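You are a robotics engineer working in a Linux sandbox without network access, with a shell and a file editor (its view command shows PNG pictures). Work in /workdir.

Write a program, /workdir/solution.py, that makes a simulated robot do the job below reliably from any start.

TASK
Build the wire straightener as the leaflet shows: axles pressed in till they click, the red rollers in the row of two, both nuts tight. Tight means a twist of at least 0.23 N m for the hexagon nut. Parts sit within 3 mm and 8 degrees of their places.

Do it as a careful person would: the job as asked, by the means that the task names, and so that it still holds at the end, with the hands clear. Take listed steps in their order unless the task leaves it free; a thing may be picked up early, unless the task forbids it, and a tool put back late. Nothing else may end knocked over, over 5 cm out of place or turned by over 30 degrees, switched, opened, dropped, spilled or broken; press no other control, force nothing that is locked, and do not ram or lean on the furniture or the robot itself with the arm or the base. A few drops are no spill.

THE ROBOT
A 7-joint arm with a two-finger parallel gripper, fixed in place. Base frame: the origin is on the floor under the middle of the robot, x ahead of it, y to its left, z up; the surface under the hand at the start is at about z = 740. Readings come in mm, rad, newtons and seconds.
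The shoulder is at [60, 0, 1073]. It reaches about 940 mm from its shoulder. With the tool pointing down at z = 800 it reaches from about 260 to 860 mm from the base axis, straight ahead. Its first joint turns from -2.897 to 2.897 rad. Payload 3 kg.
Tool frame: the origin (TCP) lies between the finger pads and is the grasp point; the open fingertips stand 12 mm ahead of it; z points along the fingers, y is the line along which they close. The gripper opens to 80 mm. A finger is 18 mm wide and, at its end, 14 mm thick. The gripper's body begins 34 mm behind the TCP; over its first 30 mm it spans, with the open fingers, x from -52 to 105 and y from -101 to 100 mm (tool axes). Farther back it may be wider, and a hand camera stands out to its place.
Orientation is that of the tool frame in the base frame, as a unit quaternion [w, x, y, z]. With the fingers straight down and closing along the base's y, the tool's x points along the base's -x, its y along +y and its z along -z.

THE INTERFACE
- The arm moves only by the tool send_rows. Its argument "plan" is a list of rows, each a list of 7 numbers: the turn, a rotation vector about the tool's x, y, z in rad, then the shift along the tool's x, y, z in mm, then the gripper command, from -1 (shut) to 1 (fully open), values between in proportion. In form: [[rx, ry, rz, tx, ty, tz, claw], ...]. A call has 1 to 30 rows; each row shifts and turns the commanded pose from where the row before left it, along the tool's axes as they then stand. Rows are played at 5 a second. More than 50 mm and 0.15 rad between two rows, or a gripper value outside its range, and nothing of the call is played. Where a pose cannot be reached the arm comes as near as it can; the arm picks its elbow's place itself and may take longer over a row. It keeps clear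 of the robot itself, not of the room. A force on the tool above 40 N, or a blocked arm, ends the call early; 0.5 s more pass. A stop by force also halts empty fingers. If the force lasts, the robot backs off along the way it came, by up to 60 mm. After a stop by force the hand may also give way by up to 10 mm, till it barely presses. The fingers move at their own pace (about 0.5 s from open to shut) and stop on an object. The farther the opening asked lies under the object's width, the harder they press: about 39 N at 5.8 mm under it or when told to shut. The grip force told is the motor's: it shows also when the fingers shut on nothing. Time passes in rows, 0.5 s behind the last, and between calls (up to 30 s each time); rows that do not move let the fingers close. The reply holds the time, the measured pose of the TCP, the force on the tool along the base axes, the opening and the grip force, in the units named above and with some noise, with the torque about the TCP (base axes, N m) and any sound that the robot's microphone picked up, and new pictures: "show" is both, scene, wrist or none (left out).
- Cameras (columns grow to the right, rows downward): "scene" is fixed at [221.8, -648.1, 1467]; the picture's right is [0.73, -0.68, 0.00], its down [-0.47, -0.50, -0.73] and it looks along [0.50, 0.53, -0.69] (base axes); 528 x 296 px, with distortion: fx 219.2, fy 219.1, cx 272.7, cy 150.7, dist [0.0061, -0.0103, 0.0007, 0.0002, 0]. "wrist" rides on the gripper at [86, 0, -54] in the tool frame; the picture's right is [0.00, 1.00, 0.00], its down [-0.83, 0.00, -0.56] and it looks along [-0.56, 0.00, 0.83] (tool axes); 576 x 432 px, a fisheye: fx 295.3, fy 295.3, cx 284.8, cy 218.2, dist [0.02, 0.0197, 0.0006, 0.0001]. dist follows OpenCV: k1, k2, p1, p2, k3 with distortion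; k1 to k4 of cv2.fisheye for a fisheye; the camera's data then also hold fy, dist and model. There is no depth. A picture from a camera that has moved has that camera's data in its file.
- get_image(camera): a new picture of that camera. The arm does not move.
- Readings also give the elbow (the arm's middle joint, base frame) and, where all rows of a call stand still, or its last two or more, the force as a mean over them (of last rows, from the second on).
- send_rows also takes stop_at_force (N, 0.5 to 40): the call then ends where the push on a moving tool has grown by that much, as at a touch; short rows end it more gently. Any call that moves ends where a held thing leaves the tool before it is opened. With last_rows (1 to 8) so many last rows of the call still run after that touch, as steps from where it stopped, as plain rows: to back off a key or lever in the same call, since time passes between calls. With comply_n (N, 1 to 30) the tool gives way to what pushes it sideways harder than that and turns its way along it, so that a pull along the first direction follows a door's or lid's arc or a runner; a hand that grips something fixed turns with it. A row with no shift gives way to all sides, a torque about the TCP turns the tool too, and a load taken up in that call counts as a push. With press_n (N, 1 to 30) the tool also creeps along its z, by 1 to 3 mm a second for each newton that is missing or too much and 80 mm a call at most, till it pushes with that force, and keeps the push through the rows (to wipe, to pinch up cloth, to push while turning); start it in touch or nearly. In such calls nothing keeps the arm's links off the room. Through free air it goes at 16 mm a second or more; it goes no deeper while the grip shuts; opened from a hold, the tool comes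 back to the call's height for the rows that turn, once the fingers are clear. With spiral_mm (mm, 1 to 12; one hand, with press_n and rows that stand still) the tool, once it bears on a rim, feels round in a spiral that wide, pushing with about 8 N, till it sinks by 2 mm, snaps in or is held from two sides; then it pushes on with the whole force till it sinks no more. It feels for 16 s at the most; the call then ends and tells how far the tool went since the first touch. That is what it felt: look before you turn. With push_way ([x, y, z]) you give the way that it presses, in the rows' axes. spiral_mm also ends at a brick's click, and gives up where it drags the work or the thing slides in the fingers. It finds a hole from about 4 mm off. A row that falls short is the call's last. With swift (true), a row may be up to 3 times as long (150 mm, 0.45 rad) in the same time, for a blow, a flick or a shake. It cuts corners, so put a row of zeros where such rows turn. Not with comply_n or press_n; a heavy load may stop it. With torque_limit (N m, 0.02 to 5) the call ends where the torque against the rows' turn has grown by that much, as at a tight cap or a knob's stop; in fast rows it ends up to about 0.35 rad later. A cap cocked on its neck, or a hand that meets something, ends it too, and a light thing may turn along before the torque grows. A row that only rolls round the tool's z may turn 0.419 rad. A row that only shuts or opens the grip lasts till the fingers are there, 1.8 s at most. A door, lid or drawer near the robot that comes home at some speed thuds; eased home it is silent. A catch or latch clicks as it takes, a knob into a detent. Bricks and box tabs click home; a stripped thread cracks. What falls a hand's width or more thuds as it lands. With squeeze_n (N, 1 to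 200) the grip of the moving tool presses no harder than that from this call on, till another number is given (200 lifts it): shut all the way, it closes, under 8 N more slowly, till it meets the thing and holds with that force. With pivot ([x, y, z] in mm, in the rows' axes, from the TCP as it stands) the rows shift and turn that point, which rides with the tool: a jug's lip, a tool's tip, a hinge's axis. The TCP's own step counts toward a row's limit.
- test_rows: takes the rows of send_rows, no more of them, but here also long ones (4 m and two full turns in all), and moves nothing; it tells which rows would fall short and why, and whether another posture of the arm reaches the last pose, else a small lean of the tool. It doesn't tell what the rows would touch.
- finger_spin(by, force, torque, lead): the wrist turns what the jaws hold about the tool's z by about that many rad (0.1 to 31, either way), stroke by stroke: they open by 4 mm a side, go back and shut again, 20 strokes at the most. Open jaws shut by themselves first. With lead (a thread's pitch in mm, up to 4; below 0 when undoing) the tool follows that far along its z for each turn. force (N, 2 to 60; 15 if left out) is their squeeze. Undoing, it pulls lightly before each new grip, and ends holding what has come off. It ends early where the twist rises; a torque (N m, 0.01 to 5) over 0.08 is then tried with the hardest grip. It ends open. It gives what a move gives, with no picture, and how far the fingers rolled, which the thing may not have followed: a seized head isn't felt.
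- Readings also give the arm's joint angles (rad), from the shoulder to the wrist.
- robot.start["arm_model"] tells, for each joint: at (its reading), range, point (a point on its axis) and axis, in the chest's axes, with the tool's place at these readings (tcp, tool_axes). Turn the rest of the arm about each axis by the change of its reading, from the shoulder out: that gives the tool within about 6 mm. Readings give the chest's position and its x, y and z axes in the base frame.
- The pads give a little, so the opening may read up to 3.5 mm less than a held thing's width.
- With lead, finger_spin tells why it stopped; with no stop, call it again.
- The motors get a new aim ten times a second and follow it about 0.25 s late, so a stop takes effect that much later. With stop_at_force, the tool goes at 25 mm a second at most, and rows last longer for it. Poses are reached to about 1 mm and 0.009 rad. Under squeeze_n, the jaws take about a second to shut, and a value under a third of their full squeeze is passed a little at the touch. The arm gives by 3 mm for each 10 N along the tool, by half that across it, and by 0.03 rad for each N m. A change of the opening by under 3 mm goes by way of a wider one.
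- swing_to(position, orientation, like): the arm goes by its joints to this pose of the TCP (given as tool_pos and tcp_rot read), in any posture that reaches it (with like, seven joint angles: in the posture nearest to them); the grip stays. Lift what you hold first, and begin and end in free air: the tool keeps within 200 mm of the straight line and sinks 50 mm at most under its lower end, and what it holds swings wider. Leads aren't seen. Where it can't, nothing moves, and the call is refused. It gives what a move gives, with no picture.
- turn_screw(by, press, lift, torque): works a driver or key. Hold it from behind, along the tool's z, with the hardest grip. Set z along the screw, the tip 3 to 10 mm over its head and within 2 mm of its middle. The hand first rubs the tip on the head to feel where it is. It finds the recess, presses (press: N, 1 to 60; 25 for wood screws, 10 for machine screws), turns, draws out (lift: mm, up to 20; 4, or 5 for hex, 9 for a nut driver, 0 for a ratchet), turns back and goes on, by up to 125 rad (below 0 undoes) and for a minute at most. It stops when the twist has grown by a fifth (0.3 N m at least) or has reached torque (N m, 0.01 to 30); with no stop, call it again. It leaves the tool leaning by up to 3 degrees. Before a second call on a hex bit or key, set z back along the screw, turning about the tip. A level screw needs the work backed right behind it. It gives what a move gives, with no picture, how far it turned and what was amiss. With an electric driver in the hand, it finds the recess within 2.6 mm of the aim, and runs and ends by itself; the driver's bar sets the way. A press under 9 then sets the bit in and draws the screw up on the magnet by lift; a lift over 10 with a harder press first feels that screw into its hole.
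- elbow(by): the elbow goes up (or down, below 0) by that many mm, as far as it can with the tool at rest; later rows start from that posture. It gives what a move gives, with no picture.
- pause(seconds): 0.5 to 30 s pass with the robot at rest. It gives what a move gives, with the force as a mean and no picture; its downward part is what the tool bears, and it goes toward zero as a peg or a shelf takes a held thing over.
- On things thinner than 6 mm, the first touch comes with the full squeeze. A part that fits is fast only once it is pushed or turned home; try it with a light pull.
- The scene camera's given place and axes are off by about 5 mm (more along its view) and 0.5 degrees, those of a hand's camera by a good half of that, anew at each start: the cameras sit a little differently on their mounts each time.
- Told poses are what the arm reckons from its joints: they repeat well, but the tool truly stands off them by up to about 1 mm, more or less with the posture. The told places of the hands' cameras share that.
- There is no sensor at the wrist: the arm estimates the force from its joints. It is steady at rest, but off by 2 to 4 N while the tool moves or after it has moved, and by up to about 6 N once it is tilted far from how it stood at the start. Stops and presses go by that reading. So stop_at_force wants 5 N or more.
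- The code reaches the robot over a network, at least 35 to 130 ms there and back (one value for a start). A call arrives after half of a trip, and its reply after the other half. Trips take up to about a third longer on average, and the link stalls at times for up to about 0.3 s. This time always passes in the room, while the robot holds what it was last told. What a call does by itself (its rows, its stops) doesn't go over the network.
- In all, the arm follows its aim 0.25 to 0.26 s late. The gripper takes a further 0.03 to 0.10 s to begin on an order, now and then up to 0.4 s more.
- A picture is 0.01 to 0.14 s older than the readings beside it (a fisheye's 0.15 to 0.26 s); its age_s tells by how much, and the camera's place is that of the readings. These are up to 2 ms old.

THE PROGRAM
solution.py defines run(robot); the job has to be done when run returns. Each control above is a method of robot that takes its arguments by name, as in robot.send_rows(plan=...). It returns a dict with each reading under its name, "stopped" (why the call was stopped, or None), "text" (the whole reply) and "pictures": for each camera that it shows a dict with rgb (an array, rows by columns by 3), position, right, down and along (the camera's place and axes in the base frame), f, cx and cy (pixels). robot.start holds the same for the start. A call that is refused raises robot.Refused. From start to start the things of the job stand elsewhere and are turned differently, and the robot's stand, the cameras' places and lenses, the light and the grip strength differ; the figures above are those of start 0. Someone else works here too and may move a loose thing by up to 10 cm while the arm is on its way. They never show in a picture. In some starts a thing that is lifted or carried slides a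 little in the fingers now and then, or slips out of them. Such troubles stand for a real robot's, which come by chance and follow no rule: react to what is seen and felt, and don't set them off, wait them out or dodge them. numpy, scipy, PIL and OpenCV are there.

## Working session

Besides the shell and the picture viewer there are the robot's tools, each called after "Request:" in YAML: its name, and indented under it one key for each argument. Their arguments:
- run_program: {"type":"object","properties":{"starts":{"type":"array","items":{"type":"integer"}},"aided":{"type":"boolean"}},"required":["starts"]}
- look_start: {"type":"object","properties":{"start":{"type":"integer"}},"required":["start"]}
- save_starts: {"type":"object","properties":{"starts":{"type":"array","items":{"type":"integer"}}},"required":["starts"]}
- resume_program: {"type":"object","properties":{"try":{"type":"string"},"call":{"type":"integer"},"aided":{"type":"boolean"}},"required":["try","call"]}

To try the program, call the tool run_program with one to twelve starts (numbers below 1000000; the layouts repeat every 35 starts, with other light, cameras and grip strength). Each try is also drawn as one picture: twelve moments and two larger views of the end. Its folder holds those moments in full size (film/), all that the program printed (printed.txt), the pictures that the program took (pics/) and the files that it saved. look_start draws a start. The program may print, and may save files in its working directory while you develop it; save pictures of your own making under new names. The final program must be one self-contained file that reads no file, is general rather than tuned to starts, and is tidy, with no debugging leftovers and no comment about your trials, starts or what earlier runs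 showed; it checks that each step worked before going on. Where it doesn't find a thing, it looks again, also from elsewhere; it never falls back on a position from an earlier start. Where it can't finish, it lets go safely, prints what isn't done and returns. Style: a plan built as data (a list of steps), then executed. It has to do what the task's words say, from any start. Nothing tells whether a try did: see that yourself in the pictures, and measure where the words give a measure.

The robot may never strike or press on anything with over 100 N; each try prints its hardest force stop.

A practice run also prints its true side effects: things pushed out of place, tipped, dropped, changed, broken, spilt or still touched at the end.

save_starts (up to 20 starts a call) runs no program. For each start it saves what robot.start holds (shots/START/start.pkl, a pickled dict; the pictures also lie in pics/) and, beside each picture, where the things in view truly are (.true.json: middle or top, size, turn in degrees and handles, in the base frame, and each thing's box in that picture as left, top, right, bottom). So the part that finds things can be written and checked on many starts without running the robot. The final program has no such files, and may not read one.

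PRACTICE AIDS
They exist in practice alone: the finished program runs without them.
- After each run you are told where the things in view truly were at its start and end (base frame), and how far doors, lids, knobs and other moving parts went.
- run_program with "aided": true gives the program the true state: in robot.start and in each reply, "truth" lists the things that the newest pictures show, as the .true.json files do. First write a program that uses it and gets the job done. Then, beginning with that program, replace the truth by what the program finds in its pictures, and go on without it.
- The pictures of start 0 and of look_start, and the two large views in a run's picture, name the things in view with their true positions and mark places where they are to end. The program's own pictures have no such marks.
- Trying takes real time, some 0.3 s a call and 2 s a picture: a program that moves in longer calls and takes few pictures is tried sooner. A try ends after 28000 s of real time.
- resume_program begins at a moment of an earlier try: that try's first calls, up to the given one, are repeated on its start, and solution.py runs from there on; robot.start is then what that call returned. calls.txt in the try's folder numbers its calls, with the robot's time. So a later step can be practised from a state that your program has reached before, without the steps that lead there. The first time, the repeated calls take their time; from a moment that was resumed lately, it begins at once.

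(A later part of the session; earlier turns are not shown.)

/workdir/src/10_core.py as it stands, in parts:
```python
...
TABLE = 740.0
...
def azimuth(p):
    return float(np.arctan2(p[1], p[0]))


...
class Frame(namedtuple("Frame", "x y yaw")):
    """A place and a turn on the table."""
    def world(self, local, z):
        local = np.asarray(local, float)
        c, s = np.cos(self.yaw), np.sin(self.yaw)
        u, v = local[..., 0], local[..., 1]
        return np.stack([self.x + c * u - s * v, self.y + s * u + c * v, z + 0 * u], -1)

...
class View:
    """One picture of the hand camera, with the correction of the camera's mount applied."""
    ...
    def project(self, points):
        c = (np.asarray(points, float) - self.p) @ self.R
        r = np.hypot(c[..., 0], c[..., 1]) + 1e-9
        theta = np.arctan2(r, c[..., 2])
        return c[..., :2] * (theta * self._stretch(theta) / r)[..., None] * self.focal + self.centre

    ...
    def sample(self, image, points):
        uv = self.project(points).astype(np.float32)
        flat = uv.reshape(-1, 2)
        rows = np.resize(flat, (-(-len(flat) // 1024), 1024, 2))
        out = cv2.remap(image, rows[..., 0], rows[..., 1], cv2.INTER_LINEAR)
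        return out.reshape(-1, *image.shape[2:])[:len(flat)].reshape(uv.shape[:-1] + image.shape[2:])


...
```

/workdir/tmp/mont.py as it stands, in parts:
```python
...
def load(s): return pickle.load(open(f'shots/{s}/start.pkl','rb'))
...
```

```bash
cd /workdir && ls . src dev tmp | head -80 && cat src/10_core.py
```

```text
.:
dev
pics
runs
shots
solution.py
src
start0
tmp

dev:
base.py
cam.py
e1.py
e2.py
e3.py
e4.py
e5.py
e6.py
e7.py
e8.py

src:
10_core.py

tmp:
a.png
b.png
fix0.npy
m.py
m1.png
m2.png
map.py
mont.py
t.py
tab.py
v.py
w0.png
"""Builds the wire straightener in the leaflet's order. Lengths are in mm, angles in rad."""
from collections import namedtuple
from dataclasses import dataclass, field

import cv2
import numpy as np
from scipy import ndimage
from scipy.optimize import least_squares
from scipy.spatial.transform import Rotation

UP = np.array([0.0, 0.0, 1.0])
TABLE = 740.0
BED_TOP = TABLE + 18
BED_SIZE = np.array([296.0, 120.0])
HOLES = np.array([[-80, 29], [0, 29], [80, 29], [-40, -29], [40, -29]], float)
STUDS = np.array([[-128, 0], [128, 0]], float)


def wrap(angle, period=2 * np.pi):
    return (angle + period / 2) % period - period / 2


def heading(angle):
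    return np.array([np.cos(angle), np.sin(angle), 0.0])


def azimuth(p):
    return float(np.arctan2(p[1], p[0]))


def at_height(p, z):
    return np.array([p[0], p[1], z], float)


def turn_z(angle):
    c, s = np.cos(angle), np.sin(angle)
    return np.array([[c, -s, 0], [s, c, 0], [0, 0, 1]])


class Frame(namedtuple("Frame", "x y yaw")):
    """A place and a turn on the table."""

    def world(self, local, z):
        local = np.asarray(local, float)
        c, s = np.cos(self.yaw), np.sin(self.yaw)
        u, v = local[..., 0], local[..., 1]
        return np.stack([self.x + c * u - s * v, self.y + s * u + c * v, z + 0 * u], -1)

    def local(self, points):
        return ((np.asarray(points, float) - [self.x, self.y, 0]) @ turn_z(self.yaw))[..., :2]


class Pose(namedtuple("Pose", "p yaw lean", defaults=[0.0])):
    """The tool, fingers down, camera behind the heading yaw; a lean above 0 raises the camera."""

    @property
    def R(self):
        c, s = np.cos(self.lean), np.sin(self.lean)
        return turn_z(self.yaw) @ np.array([[-c, 0, -s], [0, 1, 0], [s, 0, -c]])

    def shifted(self, by):
        return self._replace(p=self.p + by)

    def at(self, z):
        return self._replace(p=at_height(self.p, z))


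class View:
    """One picture of the hand camera, with the correction of the camera's mount applied."""

    def __init__(self, picture, tool_p, tool_R, mount):
        self.rgb = np.asarray(picture["rgb"])[..., :3].astype(np.float32)
        self.focal = np.array([picture["f"], picture["fy"]], float)
        self.centre = np.array([picture["cx"], picture["cy"]], float)
        self.dist = np.array(picture["dist"], float)
        self.told_p = np.array(picture["position"], float)
        axes = np.array([picture["right"], picture["down"], picture["along"]], float).T
        self.told_R = Rotation.from_matrix(axes).as_matrix()
        self.tool_p, self.tool_R = tool_p, tool_R
        self.remount(mount)

    def remount(self, mount):
        self.p = self.told_p + self.told_R @ mount[:3]
        self.R = self.told_R @ Rotation.from_rotvec(mount[3:]).as_matrix()

    def _stretch(self, theta):
        return np.polyval([*self.dist[::-1], 1.0], theta * theta)

    def project(self, points):
        c = (np.asarray(points, float) - self.p) @ self.R
        r = np.hypot(c[..., 0], c[..., 1]) + 1e-9
        theta = np.arctan2(r, c[..., 2])
        return c[..., :2] * (theta * self._stretch(theta) / r)[..., None] * self.focal + self.centre

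    def rays(self, pixels):
        xy = (np.asarray(pixels, float) - self.centre) / self.focal
        r = np.hypot(xy[..., 0], xy[..., 1]) + 1e-9
        theta = r
        for _ in range(6):
            theta = r / self._stretch(theta)
        side = xy * (np.sin(theta) / r)[..., None]
        return np.concatenate([side, np.cos(theta)[..., None]], -1) @ self.R.T

    def on_plane(self, pixels, z):
        rays = self.rays(pixels)
        return self.p + rays * ((z - self.p[2]) / np.minimum(rays[..., 2], -1e-3))[..., None]

    def sample(self, image, points):
        uv = self.project(points).astype(np.float32)
        flat = uv.reshape(-1, 2)
        rows = np.resize(flat, (-(-len(flat) // 1024), 1024, 2))
        out = cv2.remap(image, rows[..., 0], rows[..., 1], cv2.INTER_LINEAR)
        return out.reshape(-1, *image.shape[2:])[:len(flat)].reshape(uv.shape[:-1] + image.shape[2:])


class Arm:
    """Moves the tool along arcs round the base and keeps track of the commanded pose."""

    def __init__(self, robot):
        self.robot = robot
        self.reply = robot.start
        self.mount = np.zeros(6)
        self.claw = 1.0
        self.yaw = 0.0
        self._read(robot.start)
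        self.aim_p, self.aim_R = self.p, self.R

    def _read(self, reply):
        self.reply = reply
        w, x, y, z = reply["tcp_rot"]
        self.p = np.array(reply["tool_pos"], float)
        self.R = Rotation.from_quat([x, y, z, w]).as_matrix()
        self.yaw += wrap(azimuth(self.R[:, 1]) - np.pi / 2 - self.yaw)
        self.opening = reply["opening"]

    @property
    def pose(self):
        return Pose(self.p, self.yaw, float(np.arctan2(self.R[2, 0], -self.R[2, 2])))

    def view(self, reply):
        return View(reply["pictures"]["wrist"], self.p, self.R, self.mount)

    def _rows(self, poses, step, turn):
        """Rows through the poses, and the pose that each row commands."""
        def polar(pose):
            az = azimuth(pose.p)
            return np.array([np.hypot(*pose.p[:2]), az, pose.p[2], pose.yaw, pose.lean])

        rows, aims = [], []
        p, R, last = self.aim_p, self.aim_R, self.pose._replace(p=self.aim_p)
        for pose in poses:
            a, b = polar(last), polar(pose)
            d = b - a
            length = np.linalg.norm([d[0], d[1] * max(a[0], b[0]), d[2]])
            count = max(1, int(np.ceil(max(length / step, np.hypot(d[3], d[4]) / turn))))
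            for k in range(1, count + 1):
                r, az, z, yaw, lean = a + d * k / count
                aim = Pose(heading(az) * r + UP * z, yaw, lean)
                spin = Rotation.from_matrix(R.T @ aim.R).as_rotvec()
                rows.append([*spin, *(R.T @ (aim.p - p)), self.claw])
                aims.append(aim)
                p, R = aim.p, aim.R
            last = pose
        return np.array(rows).tolist(), aims

    def move(self, *poses, step=45.0, turn=0.13, rest=0, **options):
        """Goes through the poses; True if no stop came in between."""
        rows, aims = self._rows(poses, step, turn)
        rows += [[0.0] * 6 + [self.claw]] * rest
        aims += aims[-1:] * rest
        show = options.pop("show", None)
        for first in range(0, len(rows), 30):
            chunk, aim = rows[first:first + 30], aims[first:first + 30][-1]
            if show and first + 30 >= len(rows):
                options["show"] = show
            reply = self.robot.send_rows(plan=chunk, **options)
            if reply["stopped"]:
                self.yaw = min(aims[first:first + 30], key=lambda a: self._gap(a, reply)).yaw
                self.adopt(reply)
                return False
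            self.yaw = aim.yaw
            self._read(reply)
            if np.linalg.norm(self.p - aim.p) > 3:
                self.adopt(reply)
            else:
                self.aim_p, self.aim_R = aim.p + 0.25 * (self.p - aim.p), aim.R
        return True

    @staticmethod
    def _gap(aim, reply):
        w, x, y, z = reply["tcp_rot"]
        R = Rotation.from_quat([x, y, z, w]).as_matrix()
        return np.linalg.norm(aim.p - reply["tool_pos"]) + 100 * np.linalg.norm(aim.R - R)

    def adopt(self, reply):
        """Takes the measured pose for the commanded one."""
        self._read(reply)
        self.aim_p, self.aim_R = self.p, self.R

    def look(self, *poses):
        if not self.move(*poses, rest=1, show="wrist"):
            return self.view(self.robot.get_image(camera="wrist"))
        return self.view(self.reply)
```

```bash
cd /workdir && cat dev/e8.py && cat dev/cam.py && cat tmp/v.py && ls runs && ls runs/012_start1 runs/012_start1/pics | head -60
```

```text
def coarse_bed(view):
    centre = view.p
    xs = np.arange(-700, 700, 2.0)
    pts = np.stack([*np.meshgrid(xs + centre[0], xs + centre[1]), np.full((len(xs),) * 2, BED_TOP)], -1)
    rgb = cv2.GaussianBlur(view.rgb, (0, 0), 1) + 5
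    blue = (view.sample(np.log(rgb[..., 2] / rgb[..., 0]), pts) > 0.25).astype(np.uint8)
    blue = cv2.morphologyEx(blue, cv2.MORPH_OPEN, np.ones((7, 7), np.uint8))
    for c in cv2.findContours(blue, cv2.RETR_EXTERNAL, cv2.CHAIN_APPROX_SIMPLE)[0]:
        (u, v), (w, h), a = cv2.minAreaRect(c)
        if w < h: w, h, a = h, w, a + 90
        if 130 < w < 170 and 50 < h < 80 and cv2.contourArea(c) > .7 * w * h:
            return Frame(centre[0] + xs[0] + 2 * u, centre[1] + xs[0] + 2 * v, np.radians(a))

def eye(az, r, z, lean, twist=0):
    pose = Pose(heading(az) * r + UP * z, az + twist, lean)
    return pose.shifted(-pose.R @ [86, 0, -54])

def run(robot):
    arm = Arm(robot)
    bed = coarse_bed(arm.view(robot.start))
    az0 = azimuth(arm.p)
    for az in sorted(np.radians([0, 45, -45]), key=lambda a: abs(a - az0)):
        if bed: break
        bed = coarse_bed(arm.look(eye(az, 470, 1130, .5)))
        print('extra look')
    print(bed)
    az = azimuth(bed)
    c = np.array([bed.x, bed.y, 950])
    arm.move(Pose(at_height(c, 1040), az))
    for pose in (Pose(c, az + 1.5), Pose(c, az), Pose(c, az - 1.5), Pose(c + heading(az) * 70, az, .55), Pose(c - heading(az) * 90 - UP * 20, az, -.2)):
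        arm.look(pose); print(arm.p - pose.p)
    for d in (0, -.45, -.9):
        pose = eye(az + d, 440, 1130, .5); arm.look(pose); print(arm.p - pose.p)
    for d in (-.75, -.38, 0, .38, .75):
        pose = eye(az + d, 640, 1130, .35); arm.look(pose); print(arm.p - pose.p)
    for d in (.9, .45):
        pose = eye(az + d, 440, 1130, .5); arm.look(pose); print(arm.p - pose.p)
    print(arm.reply['text'])
import numpy as np, cv2, pickle
from scipy.spatial.transform import Rotation as Rot
class View:
    def __init__(s,p,fix=np.zeros(6)):
        s.rgb=p['rgb']; s.d=p
        s.pos0=np.array(p['position'],float)
        u,_,vt=np.linalg.svd(np.array([p['right'],p['down'],p['along']],float).T); s.R0=u@vt
        s.f,s.fy,s.cx,s.cy,s.k=p['f'],p['fy'],p['cx'],p['cy'],np.array(p['dist'],float); s.fish=p['model']=='fisheye'
        s.set(fix)
    def set(s,fix):
        s.pos=s.pos0+s.R0@fix[:3]; s.R=s.R0@Rot.from_rotvec(fix[3:]).as_matrix(); return s
    def project(s,P):
        c=(np.asarray(P,float)-s.pos)@s.R; k=s.k
        if s.fish:
            r=np.hypot(c[...,0],c[...,1])+1e-9; t=np.arctan2(r,c[...,2]); t2=t*t
            g=t*(1+t2*(k[0]+t2*(k[1]+t2*(k[2]+t2*k[3]))))/r
            return np.stack([s.f*g*c[...,0]+s.cx,s.fy*g*c[...,1]+s.cy],-1)
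        z=np.maximum(c[...,2],1e-3);x=c[...,0]/z;y=c[...,1]/z;r2=np.minimum(x*x+y*y,3);g=1+k[0]*r2+k[1]*r2*r2
        return np.stack([s.f*(x*g+2*k[2]*x*y+k[3]*(r2+2*x*x))+s.cx,s.fy*(y*g+k[2]*(r2+2*y*y)+2*k[3]*x*y)+s.cy],-1)
    def rays(s,uv):
        uv=np.asarray(uv,float);x=(uv[...,0]-s.cx)/s.f;y=(uv[...,1]-s.cy)/s.fy;rd=np.hypot(x,y)+1e-9;t=rd.copy();k=s.k
        for _ in range(8):
            t2=t*t;t=rd/(1+t2*(k[0]+t2*(k[1]+t2*(k[2]+t2*k[3]))))
        return np.stack([np.sin(t)*x/rd,np.sin(t)*y/rd,np.cos(t)],-1)@s.R.T
    def hit(s,uv,z):
        r=s.rays(uv);return s.pos+r*((z-s.pos[2])/r[...,2])[...,None]
    def plane(s,o,a,b,w,h,res,img=None):
        i,j=np.meshgrid((np.arange(w)-(w-1)/2)*res,(np.arange(h)-(h-1)/2)*res)
        uv=s.project(np.asarray(o,float)+i[...,None]*np.asarray(a,float)+j[...,None]*np.asarray(b,float)).astype(np.float32)
        return cv2.remap(s.rgb if img is None else img,uv[...,0],uv[...,1],cv2.INTER_CUBIC)
def grid(im,res,step,col=(0,255,0)):
    im=im.copy();h,w=im.shape[:2];o=im.copy()
    for k in range(-100,101):
        x=(w-1)/2+k*step/res;y=(h-1)/2+k*step/res
        if 0<=x<w: cv2.line(o,(int(round(x)),0),(int(round(x)),h),col);cv2.putText(im,str(k*step),(int(x)+1,10),0,.33,(255,255,0))
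        if 0<=y<h: cv2.line(o,(0,int(round(y))),(w,int(round(y))),col);cv2.putText(im,str(k*step),(0,int(y)-1),0,.33,(255,255,0))
    return cv2.addWeighted(im,.8,o,.2,0)
from scipy import ndimage as ndi
from scipy.optimize import least_squares
def sample(img,uv):
    uv=uv.astype(np.float32); sh=uv.shape[:-1]; u=uv.reshape(-1,sh[-1],2)
    o=cv2.remap(img,u[...,0],u[...,1],cv2.INTER_CUBIC,borderMode=cv2.BORDER_REPLICATE)
    return o.reshape(sh+o.shape[2:])
def circle(v,c,r,img,sign=1,span=2.5,it=3):
    c=np.array(c,float);a=np.linspace(0,2*np.pi,48,endpoint=False);d=np.stack([np.cos(a),np.sin(a),0*a],1)
    for _ in range(it):
        t=np.arange(-span,span+.01,.1)
        g=sample(img,v.project(c+d[:,None]*(r+t)[None,:,None]))
        g=ndi.gaussian_filter1d(g,3,axis=1,order=1,mode='nearest');g=np.abs(g) if sign==0 else g*sign
        e=t[g.argmax(1)]
        A=np.c_[d[:,:2],np.ones(48)]
        x=least_squares(lambda x:A@x-e,np.zeros(3),loss='cauchy',f_scale=.25).x
        c[:2]+=x[:2];res=np.median(np.abs(A@x-e))
    return c,r+x[2],res
import sys,cv2,numpy as np,glob
# usage: v.py out cols scale rot files...
out,cols,sc,rot=sys.argv[1],int(sys.argv[2]),float(sys.argv[3]),int(sys.argv[4])
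ims=[]
for f in sys.argv[5:]:
    im=cv2.imread(f)
    if rot: im=im[::-1,::-1].copy()
    im=cv2.resize(im,None,fx=sc,fy=sc,interpolation=cv2.INTER_CUBIC if sc>=1 else cv2.INTER_AREA)
    cv2.putText(im,f.split('/')[-1][:14],(5,15),0,0.5,(0,255,255),1)
    ims.append(im)
h=max(i.shape[0] for i in ims);w=max(i.shape[1] for i in ims)
ims=[cv2.copyMakeBorder(i,0,h-i.shape[0],0,w-i.shape[1],0) for i in ims]
while len(ims)%cols: ims.append(ims[0]*0)
cv2.imwrite(out,np.vstack([np.hstack(ims[i:i+cols]) for i in range(0,len(ims),cols)]))
002_start1
004_start0
005_start0
006_start0
007_start0
008_start0
009_start3
010_start0
011_start0
012_start1
012_start2
012_start3
012_start4
012_start5
012_start6
runs/012_start1:
calls.txt
film
film.png
pics
printed.txt
solution.py

runs/012_start1/pics:
000_scene.json
000_scene.png
000_wrist.json
000_wrist.png
002_wrist.json
002_wrist.png
004_wrist.json
004_wrist.png
005_wrist.json
005_wrist.png
007_wrist.json
007_wrist.png
008_wrist.json
008_wrist.png
010_wrist.json
010_wrist.png
011_wrist.json
011_wrist.png
012_wrist.json
012_wrist.png
014_wrist.json
014_wrist.png
015_wrist.json
015_wrist.png
016_wrist.json
016_wrist.png
018_wrist.json
018_wrist.png
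019_wrist.json
019_wrist.png
020_wrist.json
020_wrist.png
022_wrist.json
022_wrist.png
```

```bash
cd /workdir && python3 tmp/v.py tmp/a.png 3 1 1 $(ls runs/012_start1/pics/*_wrist.png | sed -n 2,7p) && python3 tmp/v.py tmp/b.png 3 1 1 $(ls runs/012_start1/pics/*_wrist.png | sed -n 8,16p) && cat runs/012_start1/pics/002_wrist.json
```

```text
{"position": [470.1, 418.2, 1003.7], "right": [-0.6996, -0.7145, 0.0021], "down": [-0.5899, 0.5793, 0.5626], "along": [-0.4033, 0.3923, -0.8267], "f": 295.3, "cx": 284.8, "cy": 218.2, "fy": 295.3, "dist": [0.02, 0.0197, 0.0006, 0.0001], "model": "fisheye", "age_s": 0.259}
```

View /workdir/tmp/a.png

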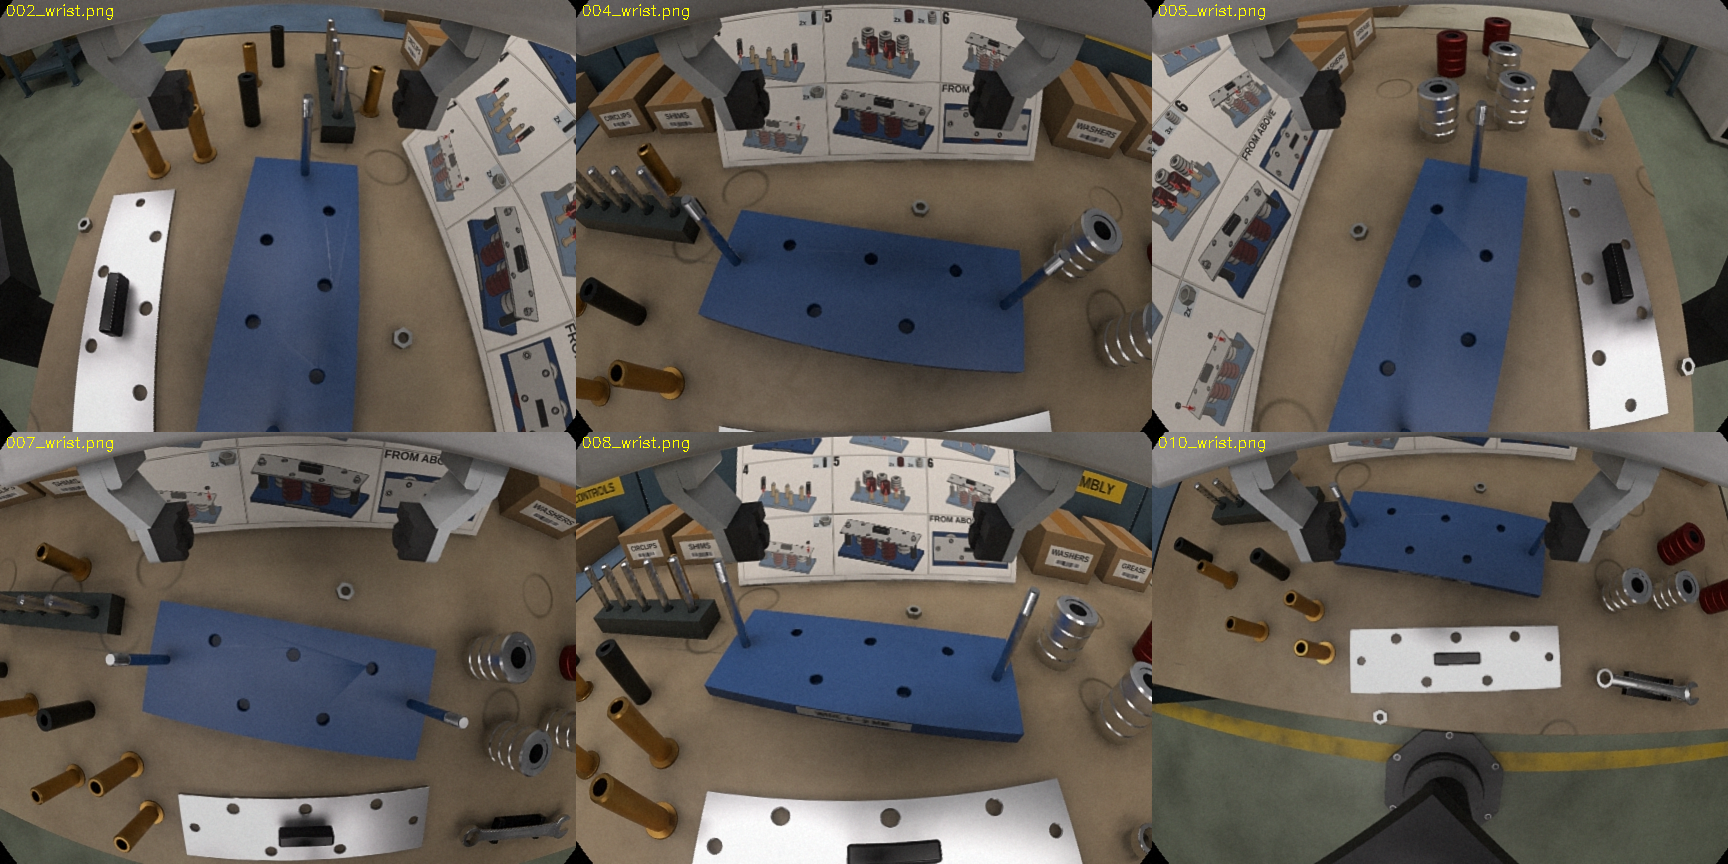

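View /workdir/tmp/b.png

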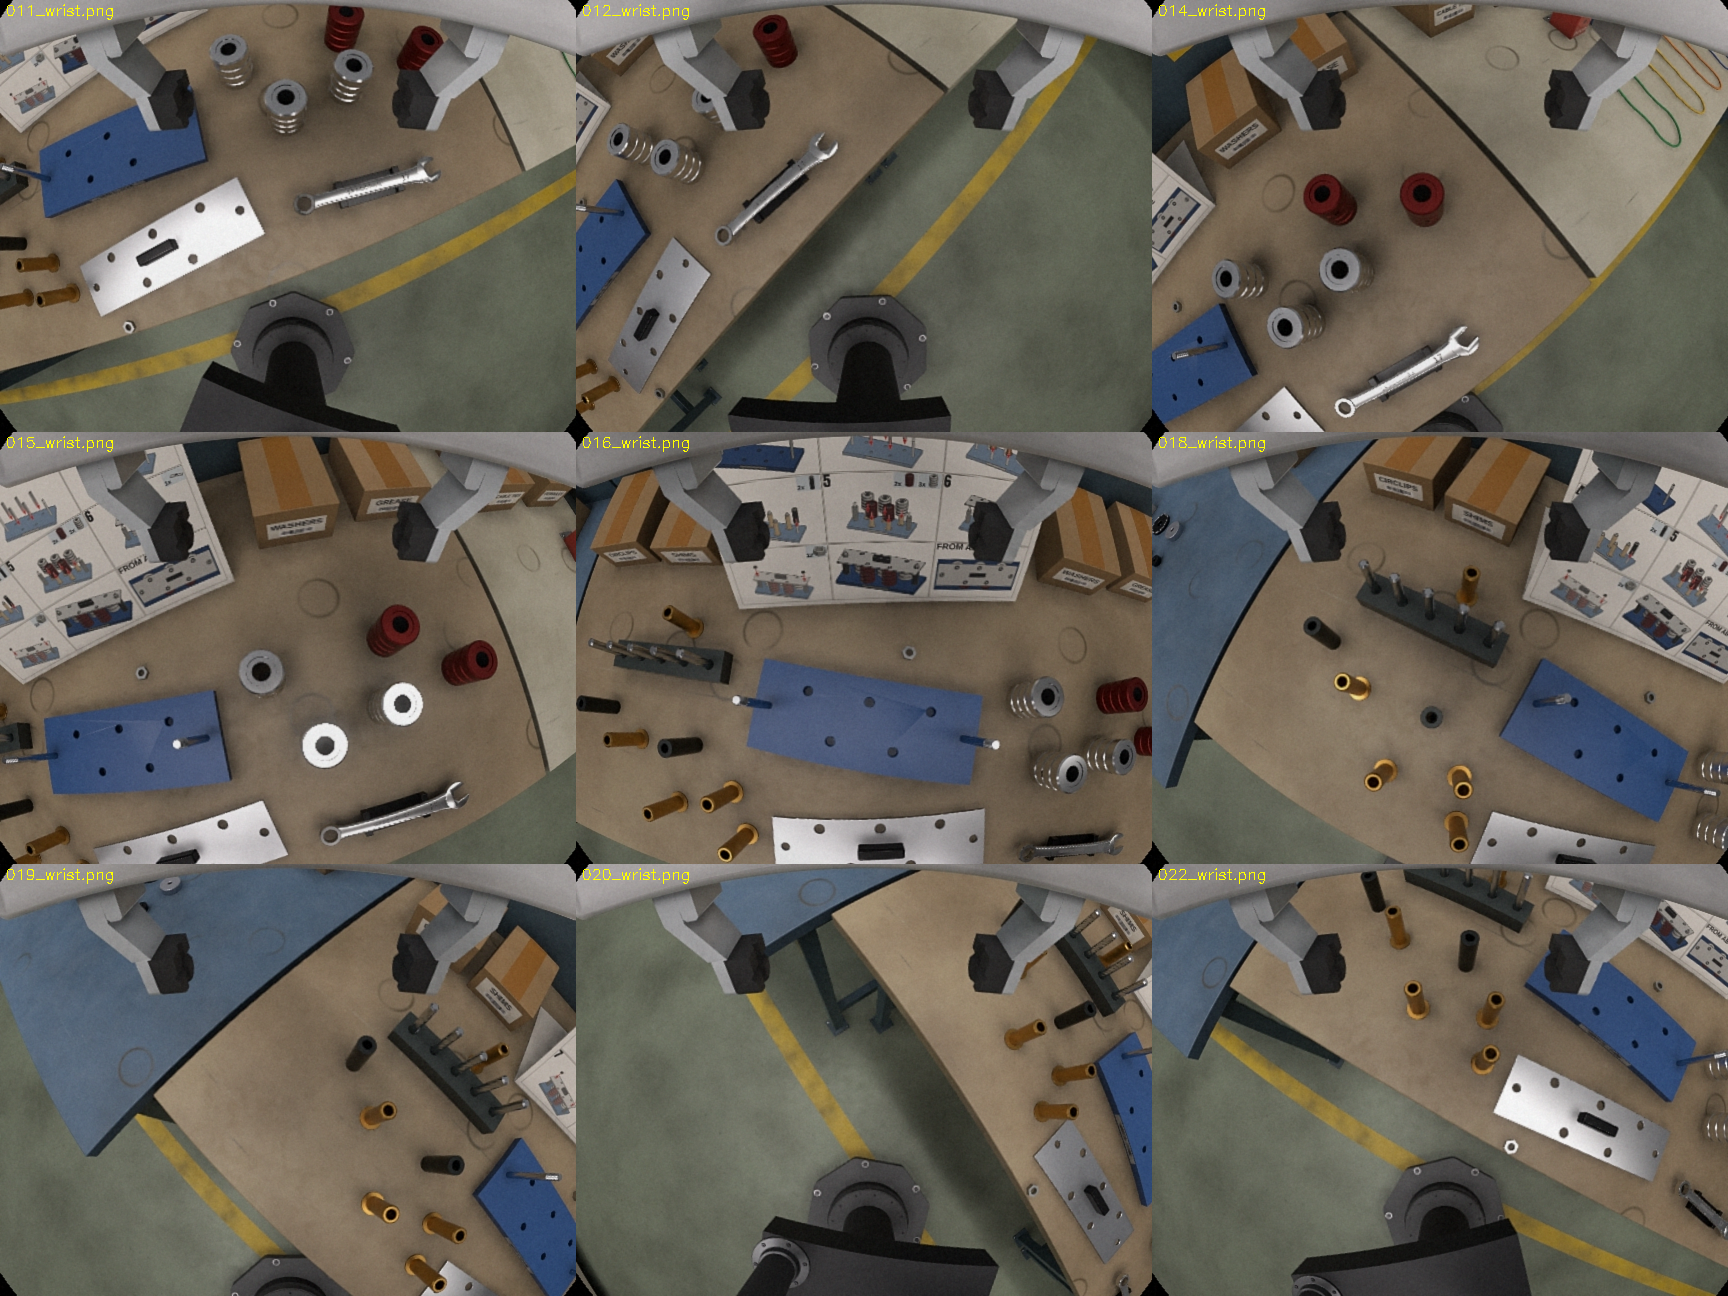

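```bash
cd /workdir && cat tmp/map.py | head -50; python3 -c "
import json
t=json.load(open('shots/1/pics/000_scene.true.json'))
print(json.dumps(t)[:1500])
"; ls shots/1/pics; cat runs/012_start1/printed.txt | head -40
```

```text
import json,pickle,numpy as np,cv2
from scipy.spatial.transform import Rotation as Rot
col={'straightener bed':(255,0,0),'bronze liner':(0,140,255),'silver grooved roller':(128,128,128),'red grooved roller':(0,0,200),'black spacer tube':(0,0,0),'top plate':(200,200,0),'roller axle':(0,160,0)}
im=np.full((900,1600,3),255,np.uint8)
rs=[]
for s in range(35):
    T=json.load(open(f'shots/{s}/pics/000_scene.true.json'))['things']+json.load(open(f'shots/{s}/pics/000_wrist.true.json'))['things']
    bed=[t for t in T if 'bed' in t['name']][0]
    az=np.degrees(np.arctan2(bed['centre'][1],bed['centre'][0])); b=np.radians(45*round(az/45))
    R=np.array([[np.cos(b),np.sin(b)],[-np.sin(b),np.cos(b)]])
    for t in T:
        p=R@t['centre'][:2]; rs.append((np.hypot(*p),t['name'],s,np.degrees(np.arctan2(t['centre'][1],t['centre'][0]))))
        cv2.circle(im,(int(800-p[1]),int(880-p[0])),5,col[t['name']],-1)
    d=pickle.load(open(f'shots/{s}/start.pkl','rb')); w=d['pictures']['wrist']
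    q=d['tcp_rot'];Rt=Rot.from_quat(q[1:]+q[:1]).as_matrix()
    if s<8: print(s,(Rt.T@(w['position']-d['tool_pos'])).round(1),Rt.T@w['right'],Rt.T@w['along'],w['f'],w['fy'],w['cx'],w['cy'],w['dist'],d['chest position'])
for x in range(0,900,100): cv2.line(im,(0,880-x),(1600,880-x),(220,220,220));cv2.putText(im,str(x),(0,880-x),0,.5,0)
for y in range(-700,800,100): cv2.line(im,(800-y,0),(800-y,900),(220,220,220));cv2.putText(im,str(y),(800-y,895),0,.5,0)
cv2.imwrite('tmp/a.png',im)
rs=sorted(set(rs));print(rs[:6],rs[-8:]); print(min(r[3] for r in rs),max(r[3] for r in rs))
{"time_s": 0.0, "things": [{"name": "straightener bed", "centre": [405.0, 480.0, 800.0], "size": [296.0, 120.0, 120.0], "yaw": -51.0, "tilt": 0, "foot_top_z": [740.0, 860.0], "box": [283, 147, 372, 227]}, {"name": "bronze liner", "centre": [293.0, 753.0, 778.0], "size": [32.0, 32.0, 76.0], "yaw": 137.0, "tilt": 0, "foot_top_z": [740.0, 816.0], "box": [238, 205, 250, 222]}, {"name": "silver grooved roller", "centre": [592.0, 351.0, 776.0], "size": [52.0, 51.0, 72.0], "yaw": -95.0, "tilt": 0, "foot_top_z": [740.0, 812.0], "box": [351, 127, 370, 149]}, {"name": "bronze liner", "centre": [110.0, 560.0, 778.0], "size": [32.0, 32.0, 76.0], "yaw": -10.0, "tilt": 0, "foot_top_z": [740.0, 816.0], "box": [303, 278, 316, 293]}, {"name": "silver grooved roller", "centre": [552.0, 251.0, 776.0], "size": [52.0, 51.0, 72.0], "yaw": -132.0, "tilt": 0, "foot_top_z": [740.0, 812.0], "box": [379, 136, 401, 159]}, {"name": "bronze liner", "centre": [110.0, 676.0, 778.0], "size": [32.0, 32.0, 76.0], "yaw": -10.0, "tilt": 0, "foot_top_z": [740.0, 816.0], "box": [260, 276, 271, 290]}, {"name": "silver grooved roller", "centre": [632.0, 191.0, 776.0], "size": [52.0, 51.0, 72.0], "yaw": 50.0, "tilt": 0, "foot_top_z": [740.0, 812.0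], "box": [390, 120, 412, 141]}, {"name": "bronze liner", "centre": [199.0, 522.0, 778.0], "size": [32.0, 32.0, 76.0], "yaw": -139.0, "tilt": 0, "foot_top_z": [740.0, 816.0], "box": [315, 242, 328, 257]}, {"name": "red grooved roller", "centre": [732.0, 109.0, 776.0], "size"
000_scene.json
000_scene.png
000_scene.true.json
000_wrist.json
000_wrist.png
000_wrist.true.json
Frame(x=np.float64(407.70509033203126), y=np.float64(478.8254638671875), yaw=np.float64(2.2577482770735577))
[-0.00509033  0.07453613 -0.2       ]
[0.29490967 0.27453613 0.3       ]
[ 0.39490967  0.37453613 -0.4       ]
[0.71408003 0.37744145 0.1       ]
[-0.35830937  0.09937215 -0.2       ]
[-0.69554597  0.13774333  0.42005466]
[-0.33663374 -0.09657071  0.02005466]
[-0.6909418  -0.58826239  0.02005466]
[-0.59459764  0.50297486 -0.38466207]
[ 0.16709316 -0.38348048  0.11533793]
[ 0.42034582  0.50103064 -0.08466207]
[ 0.12867857  0.87143344 -0.18466207]
[32.84848727 -0.46954301 -1.18466207]
[ 0.29847128 -0.8372067   0.72005466]
[ 0.6408344  -0.50881706 -0.07994534]
time_s: 37.7
tool_pos: [124.3, 473.2, 1041.3]
tcp_rot: [-0.196, -0.592, 0.767, -0.151]
wrist_force: [0.9, 0.7, 1.0]
moment: [0.11, 0.08, 0.0]
opening: 80.0
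finger_force: 0.1
joint angles: [1.189, 0.133, 0.237, 1.941, 0.026, 1.571, 0.108]
elbow: [86.9, 119.0, 1376.1]
joints allow a turn about the tool's z of: [1.92, -3.665]
chest position: [-0.2, 0.0, 1073.0]
chest axes: [[1.0, -0.0001, 0.0], [0.0001, 1.0, 0.0], [0.0, 0.0, 1.0]]
```

```bash
cd /workdir && python3 tmp/map.py | tail -2; cat dev/e7.py | head -80
```

```text
[(np.float64(322.07607796916557), 'top plate', 12, np.float64(-1.2453642667683475)), (np.float64(331.69865842357575), 'bronze liner', 17, np.float64(41.08842818747134)), (np.float64(346.9755034580972), 'bronze liner', 18, np.float64(-4.297386663941696)), (np.float64(348.31020656879986), 'black spacer tube', 8, np.float64(47.79270236571328)), (np.float64(349.4810438349983), 'bronze liner', 14, np.float64(40.9391615576096)), (np.float64(352.2740410532686), 'black spacer tube', 20, np.float64(32.832950515589204))] [(np.float64(891.3837557415998), 'bronze liner', 7, np.float64(61.45109903128627)), (np.float64(893.4119990239666), 'red grooved roller', 9, np.float64(17.72512592473183)), (np.float64(893.8948484022044), 'silver grooved roller', 27, np.float64(-44.09349685605195)), (np.float64(894.2958123574101), 'red grooved roller', 22, np.float64(-40.60129464500447)), (np.float64(901.3689588620189), 'red grooved roller', 7, np.float64(10.935944446622761)), (np.float64(909.4789717195225), 'silver grooved roller', 24, np.float64(9.876601174213837)), (np.float64(913.1582557256984), 'silver grooved roller', 6, np.float64(1.0667203825853195)), (np.float64(924.5799046053294), 'red grooved roller', 6, np.float64(9.462322208025617))]
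-87.79371603704834 93.41437774909143
def brief(tag,r):
    t=[l for l in r['text'].split('\n') if not l.startswith(('joint','elbow','chest','stops so','tcp_rot'))]
    print(tag,'|',' ; '.join(t).replace('the commanded pose now lies on the row\'s line, as far along as the tool got',''))
def run(robot):
    a=Arm(robot)
    def still(n=1,**kw): return a.send([[0,0,0,0,0,0,a.claw]]*n,**kw)
    def err(p,R):
        Rm=quat_R(a.last['tcp_rot']);return np.r_[np.array(a.last['tool_pos'])-p,Rot.from_matrix(Rm@R.T).as_rotvec()*100].round(1).tolist()
    def settle(p,R):
        a.go(p,R)
        if np.linalg.norm(np.array(a.last['tool_pos'])-p)>.3: a.go(p,R)
    def pick(p,R,w):
        a.go([p[0],p[1],930],R,claw=(w+24)/40-1)
        settle(np.array(p)+[0,0,30],R)
        brief('down',a.go(p,R,step=15,stop_at_force=10))
        a.claw=-1; brief('shut',still(1,show='wrist'))
        brief('lift',a.go([p[0],p[1],950],R,step=25,show='wrist'))
    R=down(0)
    a.go([500,100,960],R)
    for d in (0.1,0.1,0.1,0.1,-.1,-.1,-.1,.3,.3,-.3,-.3,.6,-.6,.6,.6,1,-1,-1,2,-2):
        p=np.array(a.last['tool_pos']);a.send([[0,0,0,0,d,0,1]]);print(d,(a.last['tool_pos']-p).round(1).tolist(),a.last['tcp_rot'])
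    R=down(np.radians(-47))
    pick([626.1,-111.7,753.5],R,17)
    a.go([500,0,950],R)
    R=down(0)
    dst=[518.5,-138.2]
    a.go([*dst,950],R)
    settle([*dst,882],R)
    brief('above',still(2,show='wrist'))
    brief('touch',a.go([*dst,866],R,step=3,stop_at_force=6))
    brief('still',still(2,show='wrist'))
    for i in range(4):
        r=a.take(robot.finger_spin(by=31,lead=1.5,torque=0.35,force=15)); brief('spin',r); a.pic()
    a.claw=0.2
    a.go([*dst,950],R,show='wrist')
    a.save()
```

View /workdir/tmp/a.png

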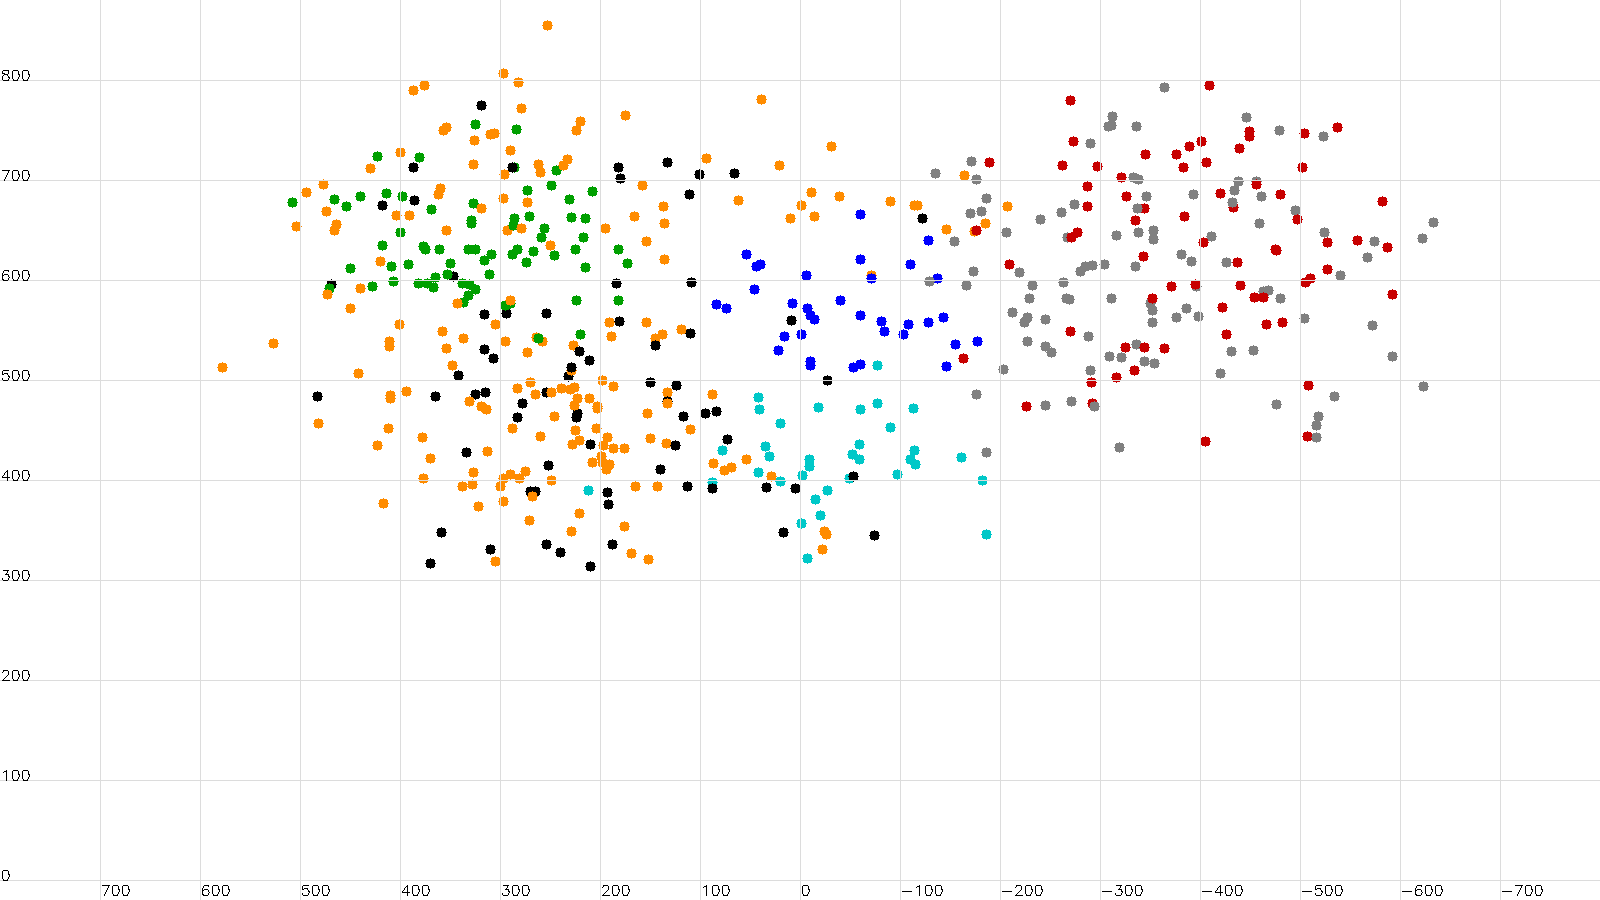

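```bash
cd /workdir && cat > dev/off.py <<'E'
import glob, json, sys, os, time, pickle
import numpy as np, cv2
_src=''.join(open(f).read()+'\n\n' for f in sorted(glob.glob('/workdir/src/*.py')))
open('/workdir/tmp/_all.py','w').write(_src)
exec(compile(_src,'/workdir/tmp/_all.py','exec'),globals())
np.set_printoptions(precision=2,suppress=True,linewidth=160)
CAM_R=np.array([[0,1,0],[-.829,0,-.559],[-.559,0,.829]]).T
def load(f,mount=np.zeros(6)):
    d=json.load(open(f[:-4]+'.json')); d['rgb']=cv2.imread(f)[...,::-1].copy()
    v=View(d,None,None,mount)
    v.tool_R=v.told_R@CAM_R.T; v.tool_p=v.told_p-v.tool_R@[86,0,-54]; v.name=f
    return v
def views_of(run,mount=np.zeros(6)):
    return [load(f,mount) for f in sorted(glob.glob(f'/workdir/runs/{run}/pics/*_wrist.png'))]
def truth(s):
    s%=35;T={}
    for c in ('scene','wrist'):
        for t in json.load(open(f'/workdir/shots/{s}/pics/000_{c}.true.json'))['things']: T[(t['name'],*t['centre'])]=t
    return list(T.values())
def save(name,ims,cols=2,scale=1):
    ims=[np.clip(i,0,255).astype(np.uint8) for i in ims]
    ims=[np.dstack([i]*3) if i.ndim==2 else i for i in ims]
    h=max(i.shape[0] for i in ims);w=max(i.shape[1] for i in ims)
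    ims=[cv2.copyMakeBorder(i,0,h-i.shape[0]+2,0,w-i.shape[1]+2,0) for i in ims]
    while len(ims)%cols: ims.append(ims[0]*0)
    im=np.vstack([np.hstack(ims[i:i+cols]) for i in range(0,len(ims),cols)])
    if scale!=1: im=cv2.resize(im,None,fx=scale,fy=scale,interpolation=cv2.INTER_CUBIC if scale>1 else cv2.INTER_AREA)
    cv2.imwrite(name,im[...,::-1])
E
cat > tmp/t1.py <<'E'
exec(open('/workdir/dev/off.py').read())
ims=[]
for s in range(1,7):
    V=views_of(f'012_start{s}')[-10:]
    bed=[t for t in truth(s) if 'bed' in t['name']][0]
    az=np.radians(45*round(np.degrees(azimuth(bed['centre']))/45))
    u,v=np.meshgrid(np.arange(1050,200,-2.),np.arange(800,-800,-2.),indexing='ij')
    P=Frame(0,0,az).world(np.stack([u,v],-1),TABLE)
    best=np.full(u.shape,1e9);out=np.zeros(u.shape+(3,))
    for w in V:
        uv=w.project(P); ok=(uv[...,0]>10)&(uv[...,0]<566)&(uv[...,1]>3)&(uv[...,1]<290)
        ok|=(abs(uv[...,0]-290)<90)&(uv[...,1]>3)&(uv[...,1]<400)
        d=np.linalg.norm(P-w.p,axis=-1)+1e9*~ok
        m=d<best; best[m]=d[m]; out[m]=w.sample(w.rgb,P)[m]
    ims.append(out)
save('tmp/a.png',ims,2)
E
python3 tmp/t1.py
```

```text
(no output)
```

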